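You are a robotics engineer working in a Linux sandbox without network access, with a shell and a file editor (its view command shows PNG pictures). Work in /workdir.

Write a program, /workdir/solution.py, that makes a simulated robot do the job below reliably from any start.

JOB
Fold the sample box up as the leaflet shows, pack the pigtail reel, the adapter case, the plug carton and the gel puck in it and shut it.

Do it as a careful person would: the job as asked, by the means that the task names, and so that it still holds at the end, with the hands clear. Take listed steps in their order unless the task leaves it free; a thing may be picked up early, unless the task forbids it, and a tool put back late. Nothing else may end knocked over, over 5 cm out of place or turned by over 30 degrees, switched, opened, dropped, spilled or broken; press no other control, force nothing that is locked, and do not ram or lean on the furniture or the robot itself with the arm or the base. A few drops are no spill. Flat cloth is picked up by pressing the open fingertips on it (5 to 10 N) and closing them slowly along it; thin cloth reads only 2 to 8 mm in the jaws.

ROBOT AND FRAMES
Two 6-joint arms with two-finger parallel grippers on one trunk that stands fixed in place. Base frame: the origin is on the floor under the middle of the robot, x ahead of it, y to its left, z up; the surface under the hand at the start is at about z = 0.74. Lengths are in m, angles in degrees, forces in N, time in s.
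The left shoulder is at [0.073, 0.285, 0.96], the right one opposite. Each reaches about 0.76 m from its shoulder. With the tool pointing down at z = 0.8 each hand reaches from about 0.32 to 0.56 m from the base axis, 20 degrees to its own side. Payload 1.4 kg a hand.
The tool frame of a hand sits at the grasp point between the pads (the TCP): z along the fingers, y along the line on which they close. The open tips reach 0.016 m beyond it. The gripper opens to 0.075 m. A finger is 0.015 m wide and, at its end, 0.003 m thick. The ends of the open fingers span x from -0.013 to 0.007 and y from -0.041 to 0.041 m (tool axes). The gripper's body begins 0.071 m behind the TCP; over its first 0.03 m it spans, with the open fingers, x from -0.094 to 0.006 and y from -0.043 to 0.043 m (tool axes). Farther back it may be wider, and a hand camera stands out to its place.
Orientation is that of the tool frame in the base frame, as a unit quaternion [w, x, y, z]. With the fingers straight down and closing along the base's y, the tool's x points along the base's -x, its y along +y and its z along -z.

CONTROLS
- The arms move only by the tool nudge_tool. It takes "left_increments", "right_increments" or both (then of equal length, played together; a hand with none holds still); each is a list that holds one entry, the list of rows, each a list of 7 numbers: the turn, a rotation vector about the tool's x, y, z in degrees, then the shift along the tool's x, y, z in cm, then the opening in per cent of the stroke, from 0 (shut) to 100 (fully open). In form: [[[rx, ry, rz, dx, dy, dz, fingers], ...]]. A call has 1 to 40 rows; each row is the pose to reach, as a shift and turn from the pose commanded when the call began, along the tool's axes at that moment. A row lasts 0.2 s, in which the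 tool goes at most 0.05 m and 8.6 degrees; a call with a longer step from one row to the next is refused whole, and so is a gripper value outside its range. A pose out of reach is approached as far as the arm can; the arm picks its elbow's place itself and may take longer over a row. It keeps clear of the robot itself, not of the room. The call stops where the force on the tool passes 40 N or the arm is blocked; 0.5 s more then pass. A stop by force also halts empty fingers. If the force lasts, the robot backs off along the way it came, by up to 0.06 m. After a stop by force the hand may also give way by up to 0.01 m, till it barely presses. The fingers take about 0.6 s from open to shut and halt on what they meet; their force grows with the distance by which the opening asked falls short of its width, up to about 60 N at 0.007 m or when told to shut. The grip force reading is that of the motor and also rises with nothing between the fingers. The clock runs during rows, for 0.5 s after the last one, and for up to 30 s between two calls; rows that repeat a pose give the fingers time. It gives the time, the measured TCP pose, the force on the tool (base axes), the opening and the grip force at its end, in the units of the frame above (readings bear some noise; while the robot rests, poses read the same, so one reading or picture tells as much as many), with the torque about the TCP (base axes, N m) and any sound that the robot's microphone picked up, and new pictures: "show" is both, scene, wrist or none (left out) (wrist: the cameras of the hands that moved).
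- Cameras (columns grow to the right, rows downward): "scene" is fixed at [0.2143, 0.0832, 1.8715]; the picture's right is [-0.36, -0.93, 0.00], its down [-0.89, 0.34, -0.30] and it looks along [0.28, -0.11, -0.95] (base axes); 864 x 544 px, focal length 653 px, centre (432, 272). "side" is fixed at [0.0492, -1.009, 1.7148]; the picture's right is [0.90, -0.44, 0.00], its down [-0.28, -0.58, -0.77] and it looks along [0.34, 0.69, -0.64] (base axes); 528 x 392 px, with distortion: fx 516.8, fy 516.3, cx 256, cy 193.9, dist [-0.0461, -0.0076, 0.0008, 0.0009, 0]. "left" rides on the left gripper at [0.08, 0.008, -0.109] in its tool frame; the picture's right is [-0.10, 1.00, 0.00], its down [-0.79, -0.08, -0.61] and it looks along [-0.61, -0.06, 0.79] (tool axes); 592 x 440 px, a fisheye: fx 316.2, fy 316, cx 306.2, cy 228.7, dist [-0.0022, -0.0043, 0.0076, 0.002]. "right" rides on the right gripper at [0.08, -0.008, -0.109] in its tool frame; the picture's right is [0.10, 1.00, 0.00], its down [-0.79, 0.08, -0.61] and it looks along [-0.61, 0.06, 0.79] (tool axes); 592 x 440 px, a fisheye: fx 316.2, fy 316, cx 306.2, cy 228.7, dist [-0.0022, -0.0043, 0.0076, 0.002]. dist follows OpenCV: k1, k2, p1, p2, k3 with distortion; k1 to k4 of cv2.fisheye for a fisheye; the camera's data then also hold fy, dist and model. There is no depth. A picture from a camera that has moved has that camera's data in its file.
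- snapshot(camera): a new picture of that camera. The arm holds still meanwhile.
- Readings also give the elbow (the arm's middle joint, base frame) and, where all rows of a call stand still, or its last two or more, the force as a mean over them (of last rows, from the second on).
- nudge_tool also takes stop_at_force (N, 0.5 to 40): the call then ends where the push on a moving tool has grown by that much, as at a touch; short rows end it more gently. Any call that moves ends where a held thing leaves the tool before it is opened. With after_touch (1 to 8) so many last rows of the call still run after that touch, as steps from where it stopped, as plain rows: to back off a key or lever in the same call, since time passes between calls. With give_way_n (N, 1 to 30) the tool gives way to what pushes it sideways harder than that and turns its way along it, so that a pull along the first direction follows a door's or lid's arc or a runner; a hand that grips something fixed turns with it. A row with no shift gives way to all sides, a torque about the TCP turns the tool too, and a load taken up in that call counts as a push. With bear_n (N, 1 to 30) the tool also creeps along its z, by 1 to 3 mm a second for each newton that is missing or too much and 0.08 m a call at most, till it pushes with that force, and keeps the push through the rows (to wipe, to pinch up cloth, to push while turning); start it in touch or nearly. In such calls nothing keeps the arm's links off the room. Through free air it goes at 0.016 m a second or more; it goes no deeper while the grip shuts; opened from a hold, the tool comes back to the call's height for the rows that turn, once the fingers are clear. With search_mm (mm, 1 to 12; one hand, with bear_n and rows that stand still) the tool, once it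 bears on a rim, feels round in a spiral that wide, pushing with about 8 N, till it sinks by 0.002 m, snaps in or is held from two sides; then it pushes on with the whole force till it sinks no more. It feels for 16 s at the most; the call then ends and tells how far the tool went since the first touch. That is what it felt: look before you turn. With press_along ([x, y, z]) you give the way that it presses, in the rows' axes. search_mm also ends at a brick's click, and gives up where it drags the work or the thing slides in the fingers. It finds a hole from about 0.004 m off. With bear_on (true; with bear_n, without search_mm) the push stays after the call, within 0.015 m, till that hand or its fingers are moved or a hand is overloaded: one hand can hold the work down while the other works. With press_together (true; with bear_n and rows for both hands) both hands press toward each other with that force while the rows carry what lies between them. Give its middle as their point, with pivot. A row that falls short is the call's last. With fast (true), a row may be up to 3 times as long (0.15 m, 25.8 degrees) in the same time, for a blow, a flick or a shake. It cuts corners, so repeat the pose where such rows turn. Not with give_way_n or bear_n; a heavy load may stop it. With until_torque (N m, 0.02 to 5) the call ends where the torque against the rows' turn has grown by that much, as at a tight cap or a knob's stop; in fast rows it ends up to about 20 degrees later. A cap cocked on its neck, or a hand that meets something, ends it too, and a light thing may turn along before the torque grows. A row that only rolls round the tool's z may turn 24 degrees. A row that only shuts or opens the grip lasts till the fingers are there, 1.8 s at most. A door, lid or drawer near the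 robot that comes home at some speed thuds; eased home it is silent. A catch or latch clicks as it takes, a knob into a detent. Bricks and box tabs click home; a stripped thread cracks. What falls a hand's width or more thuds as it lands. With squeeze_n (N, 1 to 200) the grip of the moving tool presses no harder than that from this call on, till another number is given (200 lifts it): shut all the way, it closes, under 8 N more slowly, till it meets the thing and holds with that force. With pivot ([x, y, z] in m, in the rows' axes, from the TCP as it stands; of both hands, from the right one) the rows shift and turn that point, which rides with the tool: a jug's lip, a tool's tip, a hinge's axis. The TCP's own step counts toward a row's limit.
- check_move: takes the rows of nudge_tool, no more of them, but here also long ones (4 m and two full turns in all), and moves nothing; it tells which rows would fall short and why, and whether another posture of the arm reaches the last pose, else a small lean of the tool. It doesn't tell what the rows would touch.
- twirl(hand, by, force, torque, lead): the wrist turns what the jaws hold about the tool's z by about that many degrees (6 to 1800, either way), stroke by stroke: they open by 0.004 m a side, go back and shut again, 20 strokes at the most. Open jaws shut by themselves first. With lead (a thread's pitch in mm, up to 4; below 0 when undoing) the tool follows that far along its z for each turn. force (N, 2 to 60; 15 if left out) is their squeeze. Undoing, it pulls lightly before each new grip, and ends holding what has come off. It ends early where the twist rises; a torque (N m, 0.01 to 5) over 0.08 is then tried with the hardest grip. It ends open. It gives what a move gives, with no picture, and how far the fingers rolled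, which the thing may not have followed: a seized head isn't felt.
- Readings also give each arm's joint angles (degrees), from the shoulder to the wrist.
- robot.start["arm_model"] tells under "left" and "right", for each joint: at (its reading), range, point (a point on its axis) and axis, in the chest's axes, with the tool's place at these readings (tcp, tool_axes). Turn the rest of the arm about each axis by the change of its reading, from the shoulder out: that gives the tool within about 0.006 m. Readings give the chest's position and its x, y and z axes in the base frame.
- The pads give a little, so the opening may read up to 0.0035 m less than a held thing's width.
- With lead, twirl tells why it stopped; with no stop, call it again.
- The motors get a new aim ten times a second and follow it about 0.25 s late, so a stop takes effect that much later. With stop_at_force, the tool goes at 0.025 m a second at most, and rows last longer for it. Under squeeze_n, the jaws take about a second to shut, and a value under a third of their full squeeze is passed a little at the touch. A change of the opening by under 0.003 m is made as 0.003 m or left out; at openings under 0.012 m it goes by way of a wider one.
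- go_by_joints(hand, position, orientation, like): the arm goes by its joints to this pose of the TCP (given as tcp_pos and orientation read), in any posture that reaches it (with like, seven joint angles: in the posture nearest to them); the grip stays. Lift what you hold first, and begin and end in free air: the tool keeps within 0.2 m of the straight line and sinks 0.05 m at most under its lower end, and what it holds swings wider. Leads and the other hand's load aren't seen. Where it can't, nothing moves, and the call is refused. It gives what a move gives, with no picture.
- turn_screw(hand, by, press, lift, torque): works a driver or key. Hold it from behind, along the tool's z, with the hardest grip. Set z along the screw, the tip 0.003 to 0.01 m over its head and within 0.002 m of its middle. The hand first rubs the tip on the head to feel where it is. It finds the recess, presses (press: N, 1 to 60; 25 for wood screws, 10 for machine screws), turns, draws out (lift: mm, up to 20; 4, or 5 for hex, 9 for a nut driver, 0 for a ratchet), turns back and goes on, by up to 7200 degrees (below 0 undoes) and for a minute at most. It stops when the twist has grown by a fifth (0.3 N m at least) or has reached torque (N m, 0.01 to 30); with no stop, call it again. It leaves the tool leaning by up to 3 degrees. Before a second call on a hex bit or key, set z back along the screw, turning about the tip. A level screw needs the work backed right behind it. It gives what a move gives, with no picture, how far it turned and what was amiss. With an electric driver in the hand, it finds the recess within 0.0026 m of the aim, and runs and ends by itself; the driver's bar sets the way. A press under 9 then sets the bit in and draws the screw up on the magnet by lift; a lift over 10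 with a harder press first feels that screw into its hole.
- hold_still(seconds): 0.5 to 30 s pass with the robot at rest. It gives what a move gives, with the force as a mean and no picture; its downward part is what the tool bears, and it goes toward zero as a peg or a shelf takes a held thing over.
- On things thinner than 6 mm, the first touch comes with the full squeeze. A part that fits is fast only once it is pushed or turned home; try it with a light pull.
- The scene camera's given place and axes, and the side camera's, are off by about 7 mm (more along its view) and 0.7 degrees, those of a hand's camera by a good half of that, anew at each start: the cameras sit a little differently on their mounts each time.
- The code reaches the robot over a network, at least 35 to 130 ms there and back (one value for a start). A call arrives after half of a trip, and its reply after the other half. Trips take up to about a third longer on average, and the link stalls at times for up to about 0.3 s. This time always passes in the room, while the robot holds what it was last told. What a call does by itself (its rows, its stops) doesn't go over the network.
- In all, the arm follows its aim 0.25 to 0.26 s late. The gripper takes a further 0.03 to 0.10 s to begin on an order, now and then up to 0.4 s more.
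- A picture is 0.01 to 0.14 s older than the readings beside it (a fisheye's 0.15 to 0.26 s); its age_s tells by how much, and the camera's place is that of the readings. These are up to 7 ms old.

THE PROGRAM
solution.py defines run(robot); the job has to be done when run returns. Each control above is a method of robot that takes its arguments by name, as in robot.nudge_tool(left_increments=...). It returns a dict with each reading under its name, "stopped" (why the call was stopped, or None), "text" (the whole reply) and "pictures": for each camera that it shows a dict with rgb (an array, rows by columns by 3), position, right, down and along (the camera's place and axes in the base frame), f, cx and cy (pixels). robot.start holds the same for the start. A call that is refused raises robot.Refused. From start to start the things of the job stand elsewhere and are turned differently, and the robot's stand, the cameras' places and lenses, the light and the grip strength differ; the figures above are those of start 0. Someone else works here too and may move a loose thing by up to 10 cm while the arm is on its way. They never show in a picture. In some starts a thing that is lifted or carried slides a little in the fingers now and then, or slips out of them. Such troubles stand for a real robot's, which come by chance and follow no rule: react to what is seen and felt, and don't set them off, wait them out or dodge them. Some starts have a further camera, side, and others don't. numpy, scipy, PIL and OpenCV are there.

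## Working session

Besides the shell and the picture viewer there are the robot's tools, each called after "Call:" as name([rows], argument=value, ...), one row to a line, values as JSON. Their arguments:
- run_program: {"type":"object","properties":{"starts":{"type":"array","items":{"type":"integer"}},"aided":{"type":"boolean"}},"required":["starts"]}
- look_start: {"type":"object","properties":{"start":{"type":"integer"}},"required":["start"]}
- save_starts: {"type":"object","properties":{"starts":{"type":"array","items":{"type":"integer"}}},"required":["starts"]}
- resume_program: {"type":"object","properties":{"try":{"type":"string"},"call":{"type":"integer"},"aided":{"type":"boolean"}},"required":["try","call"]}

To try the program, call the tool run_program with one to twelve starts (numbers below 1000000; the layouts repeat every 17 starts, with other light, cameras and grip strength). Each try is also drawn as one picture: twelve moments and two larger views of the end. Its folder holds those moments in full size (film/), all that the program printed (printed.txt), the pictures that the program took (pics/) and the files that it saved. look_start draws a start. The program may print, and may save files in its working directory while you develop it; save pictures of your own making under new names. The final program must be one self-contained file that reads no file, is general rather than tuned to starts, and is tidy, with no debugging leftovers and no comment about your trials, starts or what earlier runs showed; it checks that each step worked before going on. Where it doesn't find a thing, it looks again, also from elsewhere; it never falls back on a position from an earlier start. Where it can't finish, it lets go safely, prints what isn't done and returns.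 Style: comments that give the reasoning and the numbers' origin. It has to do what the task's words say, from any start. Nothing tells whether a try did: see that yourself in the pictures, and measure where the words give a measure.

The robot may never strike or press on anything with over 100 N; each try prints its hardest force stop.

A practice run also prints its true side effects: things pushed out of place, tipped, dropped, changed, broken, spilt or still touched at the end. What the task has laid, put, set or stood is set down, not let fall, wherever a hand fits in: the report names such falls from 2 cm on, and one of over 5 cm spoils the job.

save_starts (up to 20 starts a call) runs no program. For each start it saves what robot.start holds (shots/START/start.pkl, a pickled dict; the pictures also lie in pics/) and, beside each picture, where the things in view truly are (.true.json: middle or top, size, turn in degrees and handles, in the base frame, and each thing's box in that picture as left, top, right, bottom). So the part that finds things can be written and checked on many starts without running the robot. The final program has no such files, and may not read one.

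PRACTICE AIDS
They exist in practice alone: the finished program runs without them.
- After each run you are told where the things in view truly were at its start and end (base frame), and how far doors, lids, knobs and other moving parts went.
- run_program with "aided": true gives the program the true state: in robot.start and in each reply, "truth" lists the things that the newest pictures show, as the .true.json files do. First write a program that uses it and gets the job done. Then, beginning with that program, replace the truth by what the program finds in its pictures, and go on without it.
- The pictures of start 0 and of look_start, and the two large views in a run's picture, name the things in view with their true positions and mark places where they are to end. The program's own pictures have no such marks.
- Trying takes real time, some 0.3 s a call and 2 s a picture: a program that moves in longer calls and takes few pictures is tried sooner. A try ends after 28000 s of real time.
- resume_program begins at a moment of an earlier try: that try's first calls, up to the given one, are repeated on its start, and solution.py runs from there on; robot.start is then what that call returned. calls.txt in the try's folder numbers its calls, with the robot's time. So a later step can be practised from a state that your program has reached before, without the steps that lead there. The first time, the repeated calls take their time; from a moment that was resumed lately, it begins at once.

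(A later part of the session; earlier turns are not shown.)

Call:
run_program(starts=[0,1,2,3], aided=true)

```text
start 0: the program ran to its end; ended at 1189 s after 862 calls; force stops 0; side effects: none; picture: runs/064_start0/film.png
truly, at the start (base frame, m): sample box middle [0.453, -0.206, 0.741], turned 54.0 degrees; pigtail reel middle [0.546, 0.096, 0.75], turned 29.0 degrees; sample box inside top [0.451, -0.205, 0.743], turned 54.0 degrees; adapter case middle [0.531, -0.444, 0.75], turned -168.0 degrees; plug carton middle [0.378, 0.171, 0.749], turned 158.0 degrees; gel puck middle [0.674, -0.26, 0.749], turned -117.0 degrees; sample box lid flap middle [0.225, -0.039, 0.741], turned to 0.0 degrees (shut 90.0, open 0.0); sample box right lid wing middle [0.356, -0.006, 0.741], turned to 0.0 degrees (shut 90.0, open 0.0); sample box lid middle [0.297, -0.092, 0.741], turned to -0.0 degrees (shut 90.0, open 0.0); sample box left back ear middle [0.306, -0.239, 0.741], turned to 0.0 degrees (shut 90.0, open 0.0); sample box left side middle [0.385, -0.298, 0.741], turned to 0.0 degrees (shut 90.0, open 0.0); sample box left lid wing middle [0.233, -0.174, 0.741], turned to 0.0 degrees (shut 90.0, open 0.0); sample box back wall middle [0.373, -0.147, 0.741], turned to -0.0 degrees (shut 90.0, open 0.0); sample box right back ear middle [0.441, -0.056, 0.741], turned to 0.0 degrees (shut 90.0, open 0.0); sample box left front ear middle [0.467, -0.358, 0.741], turned to -0.0 degrees (shut 90.0, open 0.0); sample box front wall middle [0.533, -0.265, 0.741], turned to -0.0 degrees (shut 90.0, open 0.0)
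truly, at the end (base frame, m): sample box middle [0.423, 0.091, 0.741], turned -177.0 degrees; sample box inside top [0.423, 0.089, 0.743], turned -177.0 degrees; adapter case middle [0.456, 0.111, 0.753], turned -172.0 degrees; plug carton middle [0.395, 0.051, 0.752], turned 5.0 degrees; gel puck middle [0.462, 0.054, 0.752], turned -59.0 degrees; sample box wall top middle [0.418, 0.164, 0.787], turned to 85.8 degrees (shut 90.0, open 0.0); sample box right front ear middle [0.355, 0.16, 0.764], turned to 89.6 degrees (shut 90.0, open 0.0); sample box front wall middle [0.418, 0.168, 0.764], turned to 89.4 degrees (shut 90.0, open 0.0); sample box inner wall middle [0.419, 0.161, 0.765], turned to 93.3 degrees (shut 90.0, open 0.0); sample box lid flap middle [0.419, 0.156, 0.762], turned to 84.3 degrees (shut 90.0, open 0.0); sample box left front ear middle [0.481, 0.168, 0.764], turned to 89.6 degrees (shut 90.0, open 0.0); sample box right side middle [0.331, 0.086, 0.764], turned to 89.7 degrees (shut 90.0, open 0.0); sample box right lid wing middle [0.335, 0.081, 0.766], turned to 87.6 degrees (shut 90.0, open 0.0); sample box lid middle [0.423, 0.084, 0.783], turned to 95.3 degrees (shut 90.0, open 0.0); sample box left side middle [0.514, 0.096, 0.764], turned to 89.7 degrees (shut 90.0, open 0.0); sample box left lid wing middle [0.511, 0.091, 0.766], turned to 87.6 degrees (shut 90.0, open 0.0)
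truly, parts that move: sample box lid flap turns from 90 (shut) to 0 (open) degrees: 0 at the start, 0 to 109.7 on the way, 84.3 at the end; sample box right lid wing turns from 90 (shut) to 0 (open) degrees: 0 at the start, -0.3 to 149.7 on the way, 87.6 at the end; sample box lid turns from 90 (shut) to 0 (open) degrees: -0 at the start, -0.3 to 95.3 on the way, 95.3 at the end; sample box left back ear turns from 90 (shut) to 0 (open) degrees: 0 at the start, -24.2 to 139.8 on the way, 89.3 at the end; sample box left side turns from 90 (shut) to 0 (open) degrees: 0 at the start, 0 to 144.5 on the way, 89.7 at the end; sample box left lid wing turns from 90 (shut) to 0 (open) degrees: 0 at the start, -0.3 to 150 on the way, 87.6 at the end; sample box back wall turns from 90 (shut) to 0 (open) degrees: -0 at the start, -4.4 to 90.6 on the way, 87.4 at the end; sample box right back ear turns from 90 (shut) to 0 (open) degrees: 0 at the start, -31.8 to 139.6 on the way, 89.3 at the end

start 1: the program ran to its end; ended at 1208 s after 837 calls; force stops 0; side effects: none; picture: runs/064_start1/film.png
truly, at the start (base frame, m): sample box middle [0.436, -0.007, 0.741], turned -73.0 degrees; pigtail reel middle [0.51, 0.22, 0.75], turned 156.0 degrees; sample box inside top [0.438, -0.007, 0.743], turned -73.0 degrees; adapter case middle [0.564, -0.189, 0.75], turned -126.0 degrees; plug carton middle [0.364, 0.269, 0.749], turned -146.0 degrees; gel puck middle [0.501, -0.315, 0.749], turned -162.0 degrees; sample box left front ear middle [0.306, 0.073, 0.741], turned to -0.0 degrees (shut 90.0, open 0.0); sample box left side middle [0.404, 0.102, 0.741], turned to 0.0 degrees (shut 90.0, open 0.0); sample box front wall middle [0.341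, -0.036, 0.741], turned to -0.0 degrees (shut 90.0, open 0.0); sample box wall top middle [0.317, -0.043, 0.741], turned to -0.0 degrees (shut 90.0, open 0.0); sample box inner wall middle [0.292, -0.051, 0.741], turned to 0.0 degrees (shut 90.0, open 0.0); sample box left back ear middle [0.498, 0.13, 0.741], turned to 0.0 degrees (shut 90.0, open 0.0); sample box back wall middle [0.531, 0.021, 0.741], turned to -0.0 degrees (shut 90.0, open 0.0); sample box right front ear middle [0.372, -0.146, 0.741], turned to -0.0 degrees (shut 90.0, open 0.0); sample box left lid wing middle [0.594, 0.149, 0.741], turned to 0.0 degrees (shut 90.0, open 0.0); sample box right side middle [0.469, -0.117, 0.741], turned to 0.0 degrees (shut 90.0, open 0.0)
truly, at the end (base frame, m): sample box middle [0.425, 0.09, 0.741], turned -177.0 degrees; pigtail reel middle [0.382, 0.119, 0.753], turned 126.0 degrees; sample box inside top [0.425, 0.088, 0.743], turned -177.0 degrees; adapter case middle [0.457, 0.117, 0.753], turned -175.0 degrees; plug carton middle [0.396, 0.049, 0.752], turned 5.0 degrees; gel puck middle [0.468, 0.056, 0.752], turned -172.0 degrees; sample box wall top middle [0.421, 0.163, 0.787], turned to 86.7 degrees (shut 90.0, open 0.0); sample box front wall middle [0.421, 0.167, 0.764], turned to 89.4 degrees (shut 90.0, open 0.0); sample box inner wall middle [0.421, 0.159, 0.765], turned to 92.4 degrees (shut 90.0, open 0.0); sample box lid flap middle [0.421, 0.155, 0.762], turned to 84.3 degrees (shut 90.0, open 0.0); sample box left front ear middle [0.484, 0.166, 0.764], turned to 89.6 degrees (shut 90.0, open 0.0); sample box right side middle [0.333, 0.085, 0.764], turned to 89.7 degrees (shut 90.0, open 0.0); sample box right lid wing middle [0.338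, 0.08, 0.766], turned to 87.6 degrees (shut 90.0, open 0.0); sample box lid middle [0.425, 0.083, 0.783], turned to 95.3 degrees (shut 90.0, open 0.0); sample box left side middle [0.516, 0.095, 0.764], turned to 89.7 degrees (shut 90.0, open 0.0); sample box left lid wing middle [0.513, 0.089, 0.766], turned to 87.6 degrees (shut 90.0, open 0.0)
truly, parts that move: sample box left front ear turns from 90 (shut) to 0 (open) degrees: -0 at the start, -30.8 to 140.4 on the way, 89.6 at the end; sample box left side turns from 90 (shut) to 0 (open) degrees: 0 at the start, 0 to 147.4 on the way, 89.7 at the end; sample box front wall turns from 90 (shut) to 0 (open) degrees: -0 at the start, -4.8 to 91.5 on the way, 89.4 at the end; sample box wall top turns from 90 (shut) to 0 (open) degrees: -0 at the start, -2.1 to 98.4 on the way, 86.7 at the end; sample box inner wall turns from 90 (shut) to 0 (open) degrees: 0 at the start, -1.6 to 110.1 on the way, 92.4 at the end; sample box left back ear turns from 90 (shut) to 0 (open) degrees: 0 at the start, -34.5 to 139.9 on the way, 89.2 at the end; sample box back wall turns from 90 (shut) to 0 (open) degrees: -0 at the start, -4.4 to 90.6 on the way, 86.3 at the end; sample box right front ear turns from 90 (shut) to 0 (open) degrees: -0 at the start, -29 to 140.1 on the way, 89.6 at the end
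While folding the front wall up: the left hand hasn't got the card.

start 2: the program ran to its end; ended at 1130 s after 797 calls; force stops 0; side effects: none; picture: runs/064_start2/film.png
truly, at the start (base frame, m): sample box middle [0.425, -0.085, 0.741], turned -99.0 degrees; pigtail reel middle [0.402, 0.245, 0.75], turned -93.0 degrees; sample box inside top [0.427, -0.086, 0.743], turned -99.0 degrees; adapter case middle [0.569, -0.292, 0.75], turned 21.0 degrees; plug carton middle [0.317, 0.146, 0.749], turned -150.0 degrees; gel puck middle [0.415, -0.313, 0.749], turned 147.0 degrees; sample box left front ear middle [0.344, 0.044, 0.741], turned to -0.0 degrees (shut 90.0, open 0.0); sample box inner wall middle [0.277, -0.061, 0.741], turned to 0.0 degrees (shut 90.0, open 0.0); sample box wall top middle [0.302, -0.065, 0.741], turned to -0.0 degrees (shut 90.0, open 0.0); sample box front wall middle [0.327, -0.069, 0.741], turned to -0.0 degrees (shut 90.0, open 0.0); sample box left side middle [0.444, 0.027, 0.741], turned to 0.0 degrees (shut 90.0, open 0.0); sample box right front ear middle [0.306, -0.181, 0.741], turned to -0.0 degrees (shut 90.0, open 0.0); sample box left back ear middle [0.541, 0.011, 0.741], turned to 0.0 degrees (shut 90.0, open 0.0); sample box right side middle [0.407, -0.198, 0.741], turned to 0.0 degrees (shut 90.0, open 0.0); sample box back wall middle [0.523, -0.102, 0.741], turned to -0.0 degrees (shut 90.0, open 0.0); sample box right back ear middle [0.504, -0.214, 0.741], turned to 0.0 degrees (shut 90.0, open 0.0)
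truly, at the end (base frame, m): sample box middle [0.424, 0.072, 0.741], turned -178.0 degrees; pigtail reel middle [0.38, 0.096, 0.753], turned -146.0 degrees; sample box inside top [0.424, 0.07, 0.743], turned -178.0 degrees; adapter case middle [0.453, 0.095, 0.753], turned 2.0 degrees; plug carton middle [0.394, 0.036, 0.752], turned 3.0 degrees; sample box wall top middle [0.421, 0.146, 0.787], turned to 86.9 degrees (shut 90.0, open 0.0); sample box right front ear middle [0.357, 0.143, 0.764], turned to 89.6 degrees (shut 90.0, open 0.0); sample box front wall middle [0.42, 0.149, 0.764], turned to 89.4 degrees (shut 90.0, open 0.0); sample box inner wall middle [0.421, 0.142, 0.765], turned to 92.9 degrees (shut 90.0, open 0.0); sample box lid flap middle [0.421, 0.138, 0.765], turned to 85.0 degrees (shut 90.0, open 0.0); sample box left front ear middle [0.484, 0.148, 0.764], turned to 89.6 degrees (shut 90.0, open 0.0); sample box right side middle [0.332, 0.068, 0.764], turned to 89.3 degrees (shut 90.0, open 0.0); sample box right lid wing middle [0.336, 0.064, 0.768], turned to 87.5 degrees (shut 90.0, open 0.0); sample box lid middle [0.424, 0.065, 0.785], turned to 93.8 degrees (shut 90.0, open 0.0); sample box left lid wing middle [0.511, 0.071, 0.768], turned to 87.5 degrees (shut 90.0, open 0.0); sample box left side middle [0.515, 0.076, 0.764], turned to 89.3 degrees (shut 90.0, open 0.0)
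truly, parts that move: sample box left front ear turns from 90 (shut) to 0 (open) degrees: -0 at the start, -21.1 to 140 on the way, 89.6 at the end; sample box inner wall turns from 90 (shut) to 0 (open) degrees: 0 at the start, 0 to 108.5 on the way, 92.9 at the end; sample box wall top turns from 90 (shut) to 0 (open) degrees: -0 at the start, -0 to 98.4 on the way, 86.9 at the end; sample box front wall turns from 90 (shut) to 0 (open) degrees: -0 at the start, -0 to 92.5 on the way, 89.4 at the end; sample box left side turns from 90 (shut) to 0 (open) degrees: 0 at the start, 0 to 143.7 on the way, 89.3 at the end; sample box right front ear turns from 90 (shut) to 0 (open) degrees: -0 at the start, -20.1 to 140 on the way, 89.6 at the end; sample box left back ear turns from 90 (shut) to 0 (open) degrees: 0 at the start, -22.9 to 140.1 on the way, 89.3 at the end; sample box right side turns from 90 (shut) to 0 (open) degrees: 0 at the start, 0 to 143.3 on the way, 89.3 at the end
While clearing the table: stopped in row 25 (left hand): the held thing left the tool; the commanded pose is now the measured one.
While clearing the table: stopped in row 11 (left hand): the held thing left the tool; the commanded pose is now the measured one.

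start 3: the program ran to its end; ended at 568 s after 437 calls; force stops 0; side effects: none; picture: runs/064_start3/film.png
truly, at the start (base frame, m): sample box middle [0.437, -0.002, 0.741], turned -111.0 degrees; pigtail reel middle [0.441, 0.243, 0.75], turned 174.0 degrees; sample box inside top [0.439, -0.002, 0.743], turned -111.0 degrees; adapter case middle [0.431, -0.383, 0.75], turned -8.0 degrees; plug carton middle [0.508, 0.404, 0.749], turned -147.0 degrees; gel puck middle [0.651, -0.26, 0.749], turned 160.0 degrees; sample box right front ear middle [0.301, -0.071, 0.741], turned to -0.0 degrees (shut 90.0, open 0.0); sample box right side middle [0.396, -0.108, 0.741], turned to 0.0 degrees (shut 90.0, open 0.0); sample box front wall middle [0.344, 0.034, 0.741], turned to -0.0 degrees (shut 90.0, open 0.0); sample box wall top middle [0.32, 0.043, 0.741], turned to -0.0 degrees (shut 90.0, open 0.0); sample box right back ear middle [0.488, -0.143, 0.741], turned to 0.0 degrees (shut 90.0, open 0.0); sample box inner wall middle [0.297, 0.052, 0.741], turned to 0.0 degrees (shut 90.0, open 0.0); sample box back wall middle [0.53, -0.037, 0.741], turned to -0.0 degrees (shut 90.0, open 0.0); sample box right lid wing middle [0.583, -0.169, 0.741], turned to 0.0 degrees (shut 90.0, open 0.0); sample box left front ear middle [0.383, 0.141, 0.741], turned to -0.0 degrees (shut 90.0, open 0.0); sample box left side middle [0.478, 0.105, 0.741], turned to 0.0 degrees (shut 90.0, open 0.0)
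truly, at the end (base frame, m): sample box middle [0.387, -0.013, 0.742], turned -101.0 degrees; pigtail reel middle [0.367, 0.423, 0.75], turned -153.0 degrees; sample box inside top [0.389, -0.013, 0.743], turned -101.0 degrees; adapter case middle [0.355, -0.431, 0.75], turned 0.0 degrees; plug carton middle [0.508, 0.404, 0.749], turned -147.0 degrees; gel puck middle [0.447, -0.43, 0.749], turned 144.0 degrees; sample box left side middle [0.405, 0.08, 0.764], turned to 81.2 degrees (shut 90.0, open 0.0); sample box left front ear middle [0.323, 0.067, 0.768], turned to 80.7 degrees (shut 90.0, open 0.0); sample box right side middle [0.368, -0.114, 0.761], turned to 60.7 degrees (shut 90.0, open 0.0); sample box right front ear middle [0.268, -0.094, 0.761], turned to 1.4 degrees (shut 90.0, open 0.0); sample box right back ear middle [0.447, -0.106, 0.773], turned to 83.0 degrees (shut 90.0, open 0.0); sample box left back ear middle [0.476, 0.041, 0.767], turned to 81.1 degrees (shut 90.0, open 0.0); sample box front wall middle [0.289, 0.005, 0.742], turned to 0.4 degrees (shut 90.0, open 0.0); sample box wall top middle [0.264, 0.01, 0.742], turned to -0.1 degrees (shut 90.0, open 0.0); sample box inner wall middle [0.239, 0.015, 0.742], turned to 0.0 degrees (shut 90.0, open 0.0); sample box right lid wing middle [0.56, -0.152, 0.742], turned to 0.1 degrees (shut 90.0, open 0.0)
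truly, parts that move: sample box right front ear turns from 90 (shut) to 0 (open) degrees: -0 at the start, -0.2 to 2.6 on the way, 1.4 at the end; sample box right side turns from 90 (shut) to 0 (open) degrees: 0 at the start, 0 to 131.7 on the way, 60.7 at the end; sample box front wall turns from 90 (shut) to 0 (open) degrees: -0 at the start, -0 to 1 on the way, 0.4 at the end; sample box wall top turns from 90 (shut) to 0 (open) degrees: -0 at the start, -0.1 to 0.3 on the way, -0.1 at the end; sample box right back ear turns from 90 (shut) to 0 (open) degrees: 0 at the start, 0 to 143.3 on the way, 83 at the end; sample box inner wall turns from 90 (shut) to 0 (open) degrees: 0 at the start, 0 to 0.1 on the way, 0 at the end; sample box back wall turns from 90 (shut) to 0 (open) degrees: -0 at the start, -4.6 to 2.8 on the way, 0 at the end; sample box right lid wing turns from 90 (shut) to 0 (open) degrees: 0 at the start, 0 to 0.1 on the way, 0.1 at the end
While folding the ears in: the right hand hasn't got the card.
While folding the ears in: the right hand hasn't got the card.
While folding the ears in: the right hand hasn't got the card.
While folding the ears in: the right hand hasn't got the card.
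```

```bash
cd /workdir; ./summ 4
```

```text
## 064_start0 lid_shut call 862 t=1189
[713] [713] adapter case has moved: [0.316, -0.513, 0.75] 179.0 0 err [-4. -8.] r tip[388 243  51] miss[ 4 -1  1][ 0 -1  0] g74.6/0 F[-1  0  1] box 0.405 0.
## 064_start1 pack_items call 686 t=1016
[311] !! None ['the right forearm leant on something, up to 13 N']
[366] >>>>> While folding the front wall up: the left hand hasn't got the card.
[837] <run_path>.Trouble: shutting the lid hasn't worked
## 064_start2 lid_shut call 797 t=1130
[52] >>>>> While clearing the table: stopped in row 25 (left hand): the held thing left the tool; the commanded pose is now the measured one.
[84] >>>>> While clearing the table: stopped in row 11 (left hand): the held thing left the tool; the commanded pose is now the measured one.
## 064_start3 sides_up call 196 t=274
[357] >>>>> While folding the ears in: the right hand hasn't got the card.
[384] >>>>> While folding the ears in: the right hand hasn't got the card.
[406] >>>>> While folding the ears in: the right hand hasn't got the card.
[428] >>>>> While folding the ears in: the right hand hasn't got the card.
[437] <run_path>.Trouble: folding the ears in hasn't worked
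```

```bash
cd /workdir && ./lgf 275 385 1 170 | sed -E 's/ g([0-9.]+)\/[0-9]+/ g\1/' | head -32; echo; ./lgf 296 312 3 170; ./lgf 350 366 3 170;  for n in 4 3 2; do ./lgf 0 999 $n 170| grep -A3 "] shut" | head -4; done
```

```text
[277] look right 104/0 r tip[120   1  31] miss[1 2 0][0 0 0] g0.0 F[ 1 -1  1] e[2 7 0]1 
[291] over 125 12: r tip[72  3 30] miss[2 3 1][1 0 0] g0.0 F[ 3 -1  2] e[1 6 0]1 S+=122/76 E++=2/8
[294] look right 101/1 r tip[97 -2 97] miss[21 -2 10][ 0 -4  0] g0.0 F[0 1 0] e[2 6 0]1 S+=76/76 E+-=-0/5 E++=8/8
[295] laid over: r tip[97 -2 97] miss[21 -2 10][ 0 -4  0] g0.0 F[0 1 0] e[2 6 0]1 
[298] look right 43/0 r tip[148  -1  42] miss[25 -2 12][ 0 -5  0] g0.0 F[0 1 1] e[2 6 0]1 E+-=-0/3
[301] look right 41/1 r tip[143   1  39] miss[21  1  9][ 0 -4  0] g0.0 F[ 1 -1  0] e[2 6 0]1 
[304] look right 42/0 r tip[138  -2  37] miss[17 -2  7][ 0 -4  0] g0.0 F[ 1 -1 -1] e[2 6 0]1 E+-=-0/0
[320] over 145 11: r tip[71 -3 17] miss[ 8 -3 -5][ 1 -2  0] g0.0 F[ 3 -1  5] e[ 1 -1  0]2 S+=127/76 E++=1/8
[323] look right 95/0 r tip[94  2 90] miss[21  2 10][ 0 -4  0] g0.0 F[ 0  0 -1] e[2 2 0]2 S+=76/78 E+-=-0/10 E++=8/8
[324] laid over: r tip[94  2 90] miss[21  2 10][ 0 -4  0] g0.0 F[ 0  0 -1] e[2 2 0]2 
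[327] look right 101/0 r tip[122 103  67] miss[22  1  4][ 0 -4  0] g50.1 F[-1  0  1] e[2 3 0]2 E++=8/5
[330] look right 144/0 r tip[117 101  59] miss[15 -2  3][ 0 -4  0] g50.1 F[0 1 1] e[2 3 0]2 
[333] look right 143/0 r tip[116 103  58] miss[14  0  3][ 0 -4  0] g50.1 F[0 1 1] e[2 4 0]2 
[337] pinched: r tip[101 104  35] miss[ 8  1 11][ 1 -1 -1] g2.3 F[-2  0  4] e[ 2  6 -1]2 
[340] held: r tip[86 49 39] miss[10 -1 11][ 1 -2  1] g2.1 F[-2  0  2] e[ 1 11  0]3 S+=80/77 E++=143/5
[344] look right 137/2 r tip[78 69 79] miss[10 -6 10][-1 -3  0] g29.9 F[-1  0  0] e[2 9 0]2 S+=76/77 E++=83/83 S-=82/86
[347] look right 35/0 r tip[124 -96  68] miss[16 -4  8][ 0 -4  0] g49.9 F[0 1 2] e[2 9 0]1 
[350] look right 36/0 r tip[ 125 -103   59] miss[20 -7  5][-1 -5  0] g49.9 F[0 0 1] e[2 9 0]1 
[353] look right 38/0 r tip[ 126 -104   58] miss[22 -8  4][-1 -5  0] g49.9 F[ 0 -1  0] e[2 9 0]1 S-=82/85
[357] pinched: r tip[ 111 -103   31] miss[33 -7  3][-1 -8  0] g0.0 F[ 2 -2  2] e[ 3  9 -1]2 S+=68/77 E+-=3/10
>>>>> While folding the ears in: the right hand hasn't got the card.
[371] survey: 280/4 227/1 143/0 e[ 2  7 -1]1 S+=69/68 E+-=2/1
[374] look right 220/1 r tip[136  -6  64] miss[18 -7  6][-1 -4  0] g34.0 F[0 0 1] e[ 2  7 -1]1 S+=69/67
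[377] look right 207/0 r tip[133  -8  59] miss[19 -8  5][-1 -4  0] g34.0 F[0 0 1] e[ 2  7 -1]1 
[380] look right 223/1 r tip[128   0  63] miss[14  1  9][ 0 -4  0] g34.0 F[ 1 -1  0] e[ 2  7 -1]1 
[384] pinched: r tip[124  -3  23] miss[24 -3  3][ 0 -5  0] g0.0 F[1 0 1] e[ 1  6 -1]1 
>>>>> While folding the ears in: the right hand hasn't got the card.

[297] look right 116/0 r tip[71  4 78] miss[5 2 0][ 0 -1  0] g0.0/42 F[ 0  0 -1] e[10 -2  0]-1 S+=86/86 E+-=-12/-0 E++=-4/14
[298] laid over: r tip[71  4 78] miss[5 2 0][ 0 -1  0] g0.0/42 F[ 0  0 -1] e[10 -2  0]-1 
[301] look right 89/2 r tip[ 87 104  63] miss[ 1 -1  0][ 0 -1 -1] g50.2/0 F[ 1 -3  0] e[10 -2  0]0 
[304] look right 85/5 r tip[ 86 103  57] miss[ 0 -2  0][-1  0  0] g50.2/0 F[ 1 -4 -1] e[10 -2  0]0 
[307] pinched: r tip[ 84 104  21] miss[-2  2 -3][0 0 0] g2.1/54 F[0 1 3] e[10 -2  0]0 E++=13/14
[310] held: r tip[72 48 22] miss[-2 -2 -3][-1  1  0] g2.1/54 F[-1  1 -1] e[10 -2  0]0 E++=140/14
[311] !! None ['the right forearm leant on something, up to 13 N']
[351] look left 173/2 l tip[-90 -10  59] miss[ 4 -2 -4][ 0 -1  0] g30.0/0 F[ 0  1 -1] e[ 9 -2 -1]-1 
[355] look right 137/0 r tip[95 -1 64] miss[ 3 -3  1][-1  0  0] g34.4/0 F[0 0 1] e[ 7 -4 -1]-1 
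[358] look right 132/1 r tip[95  0 59] miss[1 0 0][0 0 0] g34.4/0 F[ 1 -2  0] e[ 7 -4 -1]-1 
[361] pinched: r tip[93 -2 22] miss[ 1 -1  1][0 0 0] g2.1/54 F[1 0 3] e[ 8 -4  0]-1 
[366] pinched: l tip[  6 -94 110] miss[-1 -1  2][0 0 0] g0.0/41 F[0 0 0] box 0.381 0.018 57 y-177 t15 e[ 10  13 -57]-2 front=-2/0 top=-2/0 inner=-2/0 S+=75/87
>>>>> While folding the front wall up: the left hand hasn't got the card.
[834] shut 18: l tip[ -3 -71  47] miss[-3  9  4][1 1 0] g68.9/0 F[ 1  2 24] e[  2 -41   0]-0 top=86/79 inner=94/99 lid=87/72 flap=92/97
[837] look left 23/207 l tip[  1 -72  78] miss[0 2 1][0 0 0] g69.7/0 F[ 0  0 -1] e[  6 -47   0]-1 lid=86/86 flap=91/88
[843] survey: 351/1 242/0 238/0 e[ 4 -7  0]-1 lid=86/84
[846] look left 192/3 l tip[ -3 -42  86] miss[0 2 0][1 0 0] g0.0/44 F[ 1 -1  1] e[ 4 -7  0]-1 
[753] shut 18: l tip[ -4 -74  45] miss[-4  6  2][1 1 0] g69.3/0 F[ 0  1 21] e[  8 -44   0]0 top=86/79 inner=94/99 lid=89/72 flap=94/95
[756] look left 22/159 l tip[  0 -72  78] miss[-2  1  1][0 0 0] g69.9/0 F[ 1 -1 -1] e[ 12 -47   0]-0 lid=84/84 flap=91/88
[762] survey: 459/2 221/0 217/1 e[10 -3  0]0 back=86/83 lid=84/87 flap=91/89
[765] look left 180/4 l tip[  1 -39  89] miss[ 3  2 -3][ 0 -1  0] g0.0/39 F[0 0 1] e[10 -3  0]0 
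[769] shut 18: l tip[ -1 -75  47] miss[-1  5  4][1 0 0] g69.0/0 F[-1  3 22] e[ -1 -27   0]1 top=87/79 inner=93/99 back=86/89 lid=86/70 flap=90/99
[772] look left 15/152 l tip[  5 -75  71] miss[ 3 -2 -5][0 0 0] g69.6/0 F[ 0 -1 -1] e[  2 -29   0]2 back=86/88 lid=86/87 flap=90/88
[778] survey: 411/2 233/0 181/6 e[ 0 14  0]2 front=89/89 back=86/83 lid=86/89 flap=90/89
[781] look left 183/4 l tip[ -2 -42  85] miss[-1  1  0][0 0 0] g0.0/40 F[-1  0  0] e[ 0 14  0]2 lid=86/88
```

```bash
cd /workdir && ls && wc -l src/*.py dev/*.py && cat mk && cat src/c_robot.py
```

```text
G.py
L.py
__pycache__
dev
dry.py
dryx.py
geo.py
ld.py
lg
lgf
lgs
log.txt
mk
mont.py
pics
resume.txt
runs
shots
solution.py
src
src_old
start0
summ
t.py
t1.py
t10.py
t11.py
t12.py
t13.py
t14.py
t15.py
t16.py
t17.py
t2.py
t3.pkl
t3.py
t4.py
t5.py
t6.py
t7.py
t8.py
t9.py
v.py
va.py
   150 src/a_geom.py
   499 src/b_vision.py
   342 src/c_robot.py
   199 src/d_items.py
   782 src/e_fold.py
   121 src/f_main.py
    73 dev/aid0.py
   116 dev/box0.py
    19 dev/cam0.py
    19 dev/e1.py
    22 dev/e10.py
    40 dev/e11.py
    17 dev/e2.py
    21 dev/e3.py
    20 dev/e4.py
    16 dev/e5.py
    21 dev/e6.py
    33 dev/e7.py
    23 dev/e8.py
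    14 dev/e9.py
    40 dev/f1.py
    73 dev/f2.py
   138 dev/f3.py
    36 dev/f4.py
    11 dev/f5.py
    29 dev/fin0.py
    19 dev/g1.py
    80 dev/h.py
    53 dev/kin0.py
    70 dev/lib0.py
    17 dev/p1.py
  3113 total
#!/bin/bash
cd /workdir; cat src/[a-f]_*.py dev/h.py ${1:+dev/$1.py} > solution.py; python3 -m py_compile solution.py


# ---------------------------------------------------------------- moving the soft arms

class Trouble(Exception):
    """A step has not worked."""


# A leg of a move: where the tool is truly to go, the jaws' gap, the force that the point `at` is to
# push with there, the length of a row, the number of rows to stay on for, and the torque to turn with.
Leg = namedtuple("Leg", "pose gap push step wait at twist", defaults=(None, ZERO, 0.02, 0, TIP, ZERO))

STIFFNESS = np.array([80, 80, 80, 10, 10, 10.0])  # N m per radian, from how far the joints yield to a push
LAG = np.array([[-0.35, -1.35, -1.0, -0.9, -0.8, -0.6], [0.35, 1.0, 0.7, 0.8, 0.6, 0.6]])  # by friction, each way
SLACK = 0.125  # an arm 0.15 m from its command counts as blocked


def read_pose(reply, hand):
    return pose(Rotation.from_quat(np.roll(reply[hand + "_orientation"], -1)).as_matrix(), reply[hand + "_tcp_pos"])


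def steps_between(A, B, length, degrees):
    D = inv(A) @ B
    return int(np.ceil(max(np.linalg.norm(D[:3, 3]) / length, np.linalg.norm(turn_of(D)) / degrees, 1e-3)))


class Arm:
    """Turns true poses and forces into rows that allow for the joints' offsets, friction and give."""

    def __init__(self, hand, start, estimate):
        self.hand, self.estimate = hand, estimate
        self.command = self.reading = read_pose(start, hand)
        self.gap = self.gap_read = start[hand + "_finger_gap"]
        self.push, self.lead, self.lag, self.adrift = np.zeros(6), np.zeros(6), LAG, False
        self.aim = self.read_joints()
        pic = start["pictures"][hand]
        self.given_mount = inv(self.reading) @ camera_pose(pic)
        self.mount = fit_mount(pic, self.given_mount, self.gap)

    def read_joints(self):
        return joints(self.hand, self.reading)[0]

    def true_joints(self):
        return self.read_joints() + self.estimate.offsets(self.hand)

    def pose(self):
        return tool_at(self.hand, self.true_joints())

    def aimed_pose(self):
        return tool_at(self.hand, self.aim + self.estimate.offsets(self.hand))

    def trim(self):
        """At rest in free air: learns from its miss how far each joint trails its command that way."""
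        miss = self.aim - self.read_joints()
        self.lag = np.clip(self.lag + 0.7 * miss * (self.lead == self.lag), LAG - 0.8, LAG + 0.8)
        self.aim, self.lead = self.read_joints(), self.lead + miss

    def row(self, q, gap, push, at):
        """The pose to command so that the joints truly come to q."""
        before, self.aim = self.aim, q - self.estimate.offsets(self.hand)
        self.lead = np.clip(self.lead + 8 * (self.aim - before), *self.lag)
        give, plain = np.degrees(torques(self.hand, q, at, push) / STIFFNESS), tool_at(self.hand, self.aim)
        for share in np.arange(1, 0, -0.05):
            T = tool_at(self.hand, np.clip(self.aim + self.lead + share * give, LOW + 2, HIGH - 2))
            if np.linalg.norm(T[:3, 3] - plain[:3, 3]) < SLACK:
                break
        self.gap, self.push = self.gap if gap is None else gap, push
        return T, self.gap

    def rows(self, legs):
        """Straight lines to legs that name a pose; a sweep of the joints to those that name six angles."""
        rows = []
        for leg in legs:
            q0, A, push = self.aim + self.estimate.offsets(self.hand), self.aimed_pose(), self.push
            more = np.r_[leg.push, leg.twist] - push
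            if leg.pose.ndim == 1:
                n = max(steps_between(A, tool_at(self.hand, leg.pose), leg.step, 7), int(abs(leg.pose - q0).max() / 7))
                path = [q0 + (leg.pose - q0) * (i + 1) / n for i in range(n)]
            else:
                n = max(steps_between(A, leg.pose, leg.step, 6), int(np.linalg.norm(more) / 4))
                path, margins = zip(*(joints(self.hand, between(A, leg.pose, (i + 1) / n)) for i in range(n)))
                if min(margins) < -4:
                    raise Trouble(f"a pose is out of the {self.hand} hand's reach")
            rows += [self.row(q, leg.gap, push + more * (i + 1) / n, leg.at) for i, q in enumerate(path)]
            rows += rows[-1:] * leg.wait
        return rows

    def increments(self, rows):
        """Rows as nudge_tool takes them, from the pose now commanded."""
        steps = [(inv(self.command) @ T, min(100, 100 * gap / STROKE)) for T, gap in rows]
        return [[np.r_[turn_of(D), 100 * D[:3, 3], opening].tolist() for D, opening in steps]]


def split(start, rows):
    """Cuts rows that are longer than nudge_tool allows."""
    result = []
    for T, gap in rows:
        parts = steps_between(start, T, 0.049, 8.5)
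        result += [(between(start, T, (j + 1) / parts), gap) for j in range(parts)]
        start = T
    return result


class Rig:
    """The robot with what is known of it and of the box."""

    def __init__(self, robot):
        self.robot, self.estimate = robot, Estimate()
        self.arms = {hand: Arm(hand, robot.start, self.estimate) for hand in HANDS}
        self.reply, self.items, self.rests, self.clicks = robot.start, make_items(), {}, 0

    def call(self, control, **arguments):
        try:
            reply = getattr(self.robot, control)(**arguments)
        except self.robot.Refused as refusal:
            raise Trouble(refusal) from refusal
        if "time" in reply:
            self.reply = reply
            self.clicks += sum(line.count("click") for line in reply["text"].splitlines() if line.startswith("heard"))
            for hand, arm in self.arms.items():
                before = arm.read_joints()
                arm.reading, arm.gap_read = read_pose(reply, hand), reply[hand + "_finger_gap"]
                travel = np.linalg.norm(arm.read_joints() - before)
                if travel > 0.3:
                    self.estimate.arm_moved(hand, travel)
        return reply

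    def move(self, legs, sliding=False, **options):
        """Plays each hand's legs together; raises Trouble where the robot stops them.

        The robot also stops where card slides out from between the fingers; with `sliding` the move
        then goes on. A stop takes the push off both hands, so the other one is told its pose again."""
        try:
            rows = {hand: self.arms[hand].rows(legs[hand]) for hand in legs}
            while any(rows.values()):
                rows = {hand: split(self.arms[hand].command, rows[hand]) for hand in rows}
                count = max(map(len, rows.values()))
                rows = {hand: rest + rest[-1:] * (count - len(rest)) for hand, rest in rows.items()}
                arguments = {hand + "_increments": self.arms[hand].increments(rows[hand][:40]) for hand in rows}
                reply, done = self.call("nudge_tool", show="none", **arguments, **options), 40
                for hand in rows:
                    self.arms[hand].command = rows[hand][:40][-1][0]
                    self.arms[hand].adrift |= "out of reach" in reply["text"]
                if reply["stopped"]:
                    for hand, arm in self.arms.items():
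                        rows.setdefault(hand, [(arm.command, arm.gap)] * count)
                        arm.command = arm.reading
                    if not (sliding and "left the tool" in reply["stopped"]):
                        raise Trouble(reply["stopped"])
                    done = min(int(re.search(r"row (\d+)", reply["stopped"])[1]), count - 1)
                if max(map(float, re.findall(r"short by ([\d.]+) m", reply["text"])), default=0) > 0.008:
                    raise Trouble("an arm fell short of its pose")
                rows = {hand: rest[done:] for hand, rest in rows.items()}
        except Trouble:
            for arm in self.arms.values():
                arm.aim, arm.push, arm.lead = arm.read_joints(), np.zeros(6), np.zeros(6)
            raise

    def anchor(self, hand):
        """Rows count from the last command, which isn't known after one that fell short; this sets it anew."""
        arm = self.arms[hand]
        T = tool_at(hand, arm.aim + arm.lead)
        self.call("go_by_joints", hand=hand, position=T[:3, 3].tolist(),
                  orientation=np.roll(Rotation.from_matrix(T[:3, :3]).as_quat(), 1).tolist())
        arm.command, arm.adrift = T, False

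    def go(self, hand, *legs, **options):
        self.move({hand: legs}, **options)

    def picture(self, camera, settle=True):
        """A fisheye's picture is up to 0.26 s old, so the arm first comes to rest."""
        if settle and camera in HANDS:
            self.call("hold_still", seconds=0.5)
        pic = dict(self.call("snapshot", camera=camera)["pictures"][camera])
        if camera in HANDS:
            arm = self.arms[camera]
            pic.update(hand=camera, mount=arm.mount, joints=joints(camera, camera_pose(pic) @ inv(arm.given_mount))[0])
        return pic

    def look(self, camera, *doubts):
        """Brings the estimate up to date. Each doubt lists options for creases that may not be as expected."""
        pic = self.picture(camera)
        for options in doubts:
            self.estimate.reconsider([pic], options)
        self.estimate.update(pic)
        return pic

    def angle(self, crease):
        return self.estimate.angles()[crease]

    def place_of(self, panel="base", angles=()):
        """The motion that takes a panel from the flat blank to the table, with these creases changed."""
        return self.estimate.box() @ frames({**self.estimate.angles(), **dict(angles)})[panel]


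# Corners of the gripper's body, of its wider rail, of the wrist and of the camera.
HULL = np.array([(x, s * y, z) for s in (-1, 1) for x, y, z in (
    (-0.094, 0.043, -0.071), (0.006, 0.043, -0.071), (-0.094, 0.055, -0.1), (0.006, 0.055, -0.1),
    (-0.085, 0.04, -0.2), (0.0, 0.04, -0.2), (0.1, 0.02, -0.1))])


def ease(hand, poses):
    """The least room along these poses, in degrees to a joint's limit or in mm round the hand's body.

    Besides the table there are the robot's own beam and trunk, with the margin that check_move keeps round them."""
    def room(T):
        x, y, z = apply(T, HULL).T
        gaps = z - TABLE - 0.006, np.maximum(x - 0.175, z - 0.885), np.maximum(x - 0.03, abs(y) - 0.13)
        return min(joints(hand, T)[1] - 2, 1000 * np.min(gaps))

    return min(map(room, poses))


def easiest(hand, options, poses_of, cost=lambda option: 0):
    """The option whose poses leave 12 degrees of room, or come nearest to that, at the least cost."""
    score, best = max(((min(12, ease(hand, poses_of(o))) - cost(o), k) for k, o in enumerate(options)))
    if ease(hand, poses_of(options[best])) < 0:
        raise Trouble(f"the {hand} hand can't reach")
    return options[best]


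def headroom(rig):
    """The height over the table at which the fingertips clear the box."""
    return max(0.09, rig.estimate.rim()[:, 2].max() - TABLE + 0.04)


def travel(rig, hand, T, gap=None):
    """Goes up, sweeps across by the joints and comes down to T."""
    def raised(T):
        """High up, the arm reaches only with the fingers pitched outward."""
        tip = apply(T, TIP)
        lift, across = shift(max(0, TABLE + headroom(rig) - tip[2]) * UP), unit(np.cross(tip - shoulder(hand), UP))
        options = [lift @ about(tip, pitch * across) @ T for pitch in (0, 6, -6, 12, -12, 18, 24, 30, 36)]
        return max(options, key=lambda option: min(joints(hand, option)[1], joints(hand, T)[1], 6))

    up = Leg(raised(rig.arms[hand].aimed_pose()), step=0.035)
    rig.go(hand, up, Leg(joints(hand, raised(T))[0], gap, step=0.04), Leg(T, step=0.025))


def park(rig, hand):
    """Beside the work and out of the scene camera's way, with the hand's own camera turned a little towards it."""
    R = turn(-18 * SIDE[hand] * UP)
    T = tool(R @ [0.26, 0, -1], -R[:, 0], [0.33, 0.34 * SIDE[hand], TABLE + 0.17])
    if steps_between(rig.arms[hand].aimed_pose(), T, 0.02, 6) > 1:
        travel(rig, hand, T, STROKE)
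    if rig.arms[hand].adrift:
        rig.anchor(hand)


def home_in(rig, hand, target, within=0.002):
    """Looks and corrects in free air until the fingertips stand at target(), which follows the estimate."""
    arm = rig.arms[hand]
    for _ in range(3):
        if not rig.estimate.explains(rig.look(hand)):
            raise Trouble("the box isn't as it was last seen")
        if np.linalg.norm(apply(arm.pose(), TIP) - apply(target(), TIP)) < within:
            return
        arm.trim()
        rig.go(hand, Leg(target()))


def let_go(rig, hands=HANDS):
    """Takes the push off the hands, opens them a little and backs each out along its fingers."""
    hands = [hand for hand in hands if rig.arms[hand].pose()[2, 3] < TABLE + headroom(rig) + 0.02]
    for hand in hands:
        arm = rig.arms[hand]
        with suppress(Trouble):
            rig.go(hand, Leg(arm.pose()), Leg(arm.pose(), max(0.03, arm.gap_read + 0.008), wait=2), sliding=True)
    for hand in hands:
        for _ in range(3):
            with suppress(Trouble):
                rig.go(hand, Leg(rig.arms[hand].aimed_pose() @ shift(-0.02 * UP), step=0.01), sliding=True)


def stand_back(rig):
    """Parks the hands; one that the other was in the way of gets a second turn."""
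    for hand in 2 * HANDS:
        with suppress(Trouble):
            park(rig, hand)


def views(rig):
    """Pictures from above and from the parked hands, then from each hand at other places, as long as wanted."""
    stand_back(rig)
    for camera in ("scene", *HANDS):
        yield rig.picture(camera)
    for x, y in ((0.3, 0.42), (0.46, 0.42), (0.44, 0.14), (0.3, 0.12)):
        for hand in HANDS:
            place = np.array([x, y * SIDE[hand], TABLE + 0.2])
            outward = unit((place - shoulder(hand)) * [1, 1, 0])
            with suppress(Trouble):
                travel(rig, hand, tool(0.5 * outward - UP, -outward, place))
                pic = rig.picture(hand)
                park(rig, hand)
                yield pic


def survey(rig, *doubts, known=True):
    """Stands back and finds the box and the creases in doubt afresh; gives the three pictures."""
    def refind(pic):
        T = find_box(pic, estimate.camera(pic), estimate.angles(), estimate.box() if known else None)
        if T is not None:
            estimate.put_box(T, 8, 3)
        return T is not None

    stand_back(rig)
    estimate, pics = rig.estimate, [rig.picture(camera, settle=camera == "left") for camera in ("scene", *HANDS)]
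    for _ in range(2):
        if not (refind(pics[0]) or any(map(refind, views(rig)))):
            raise Trouble("the box can't be found")
        # The creases are judged from a closer fit, made on a copy so that no picture counts twice.
        closer = copy.deepcopy(estimate)
        closer.update(pics[0])
        for options in doubts:
            closer.reconsider(pics, options)
            for crease in options[0]:
                estimate.expect(crease, closer.angles()[crease], 4)
        if closer.explains(pics[0]):
            break
    for pic in pics:
        estimate.update(pic)
    rig.note("survey", pics=pics)
    return pics


def each(crease, low, high):
    return [{crease: angle} for angle in range(low, high + 1, 5)]


def until(rig, what, step, done, *doubts, tries=4):
    """Does a step and looks at the outcome, again and again until it is done."""
    for _ in range(tries):
        if done():
            return
        try:
            step()
        except Trouble as trouble:
            print(f"While {what}: {trouble}.")
            let_go(rig)
        survey(rig, *doubts)
    if not done():
        raise Trouble(f"{what} hasn't worked")
```

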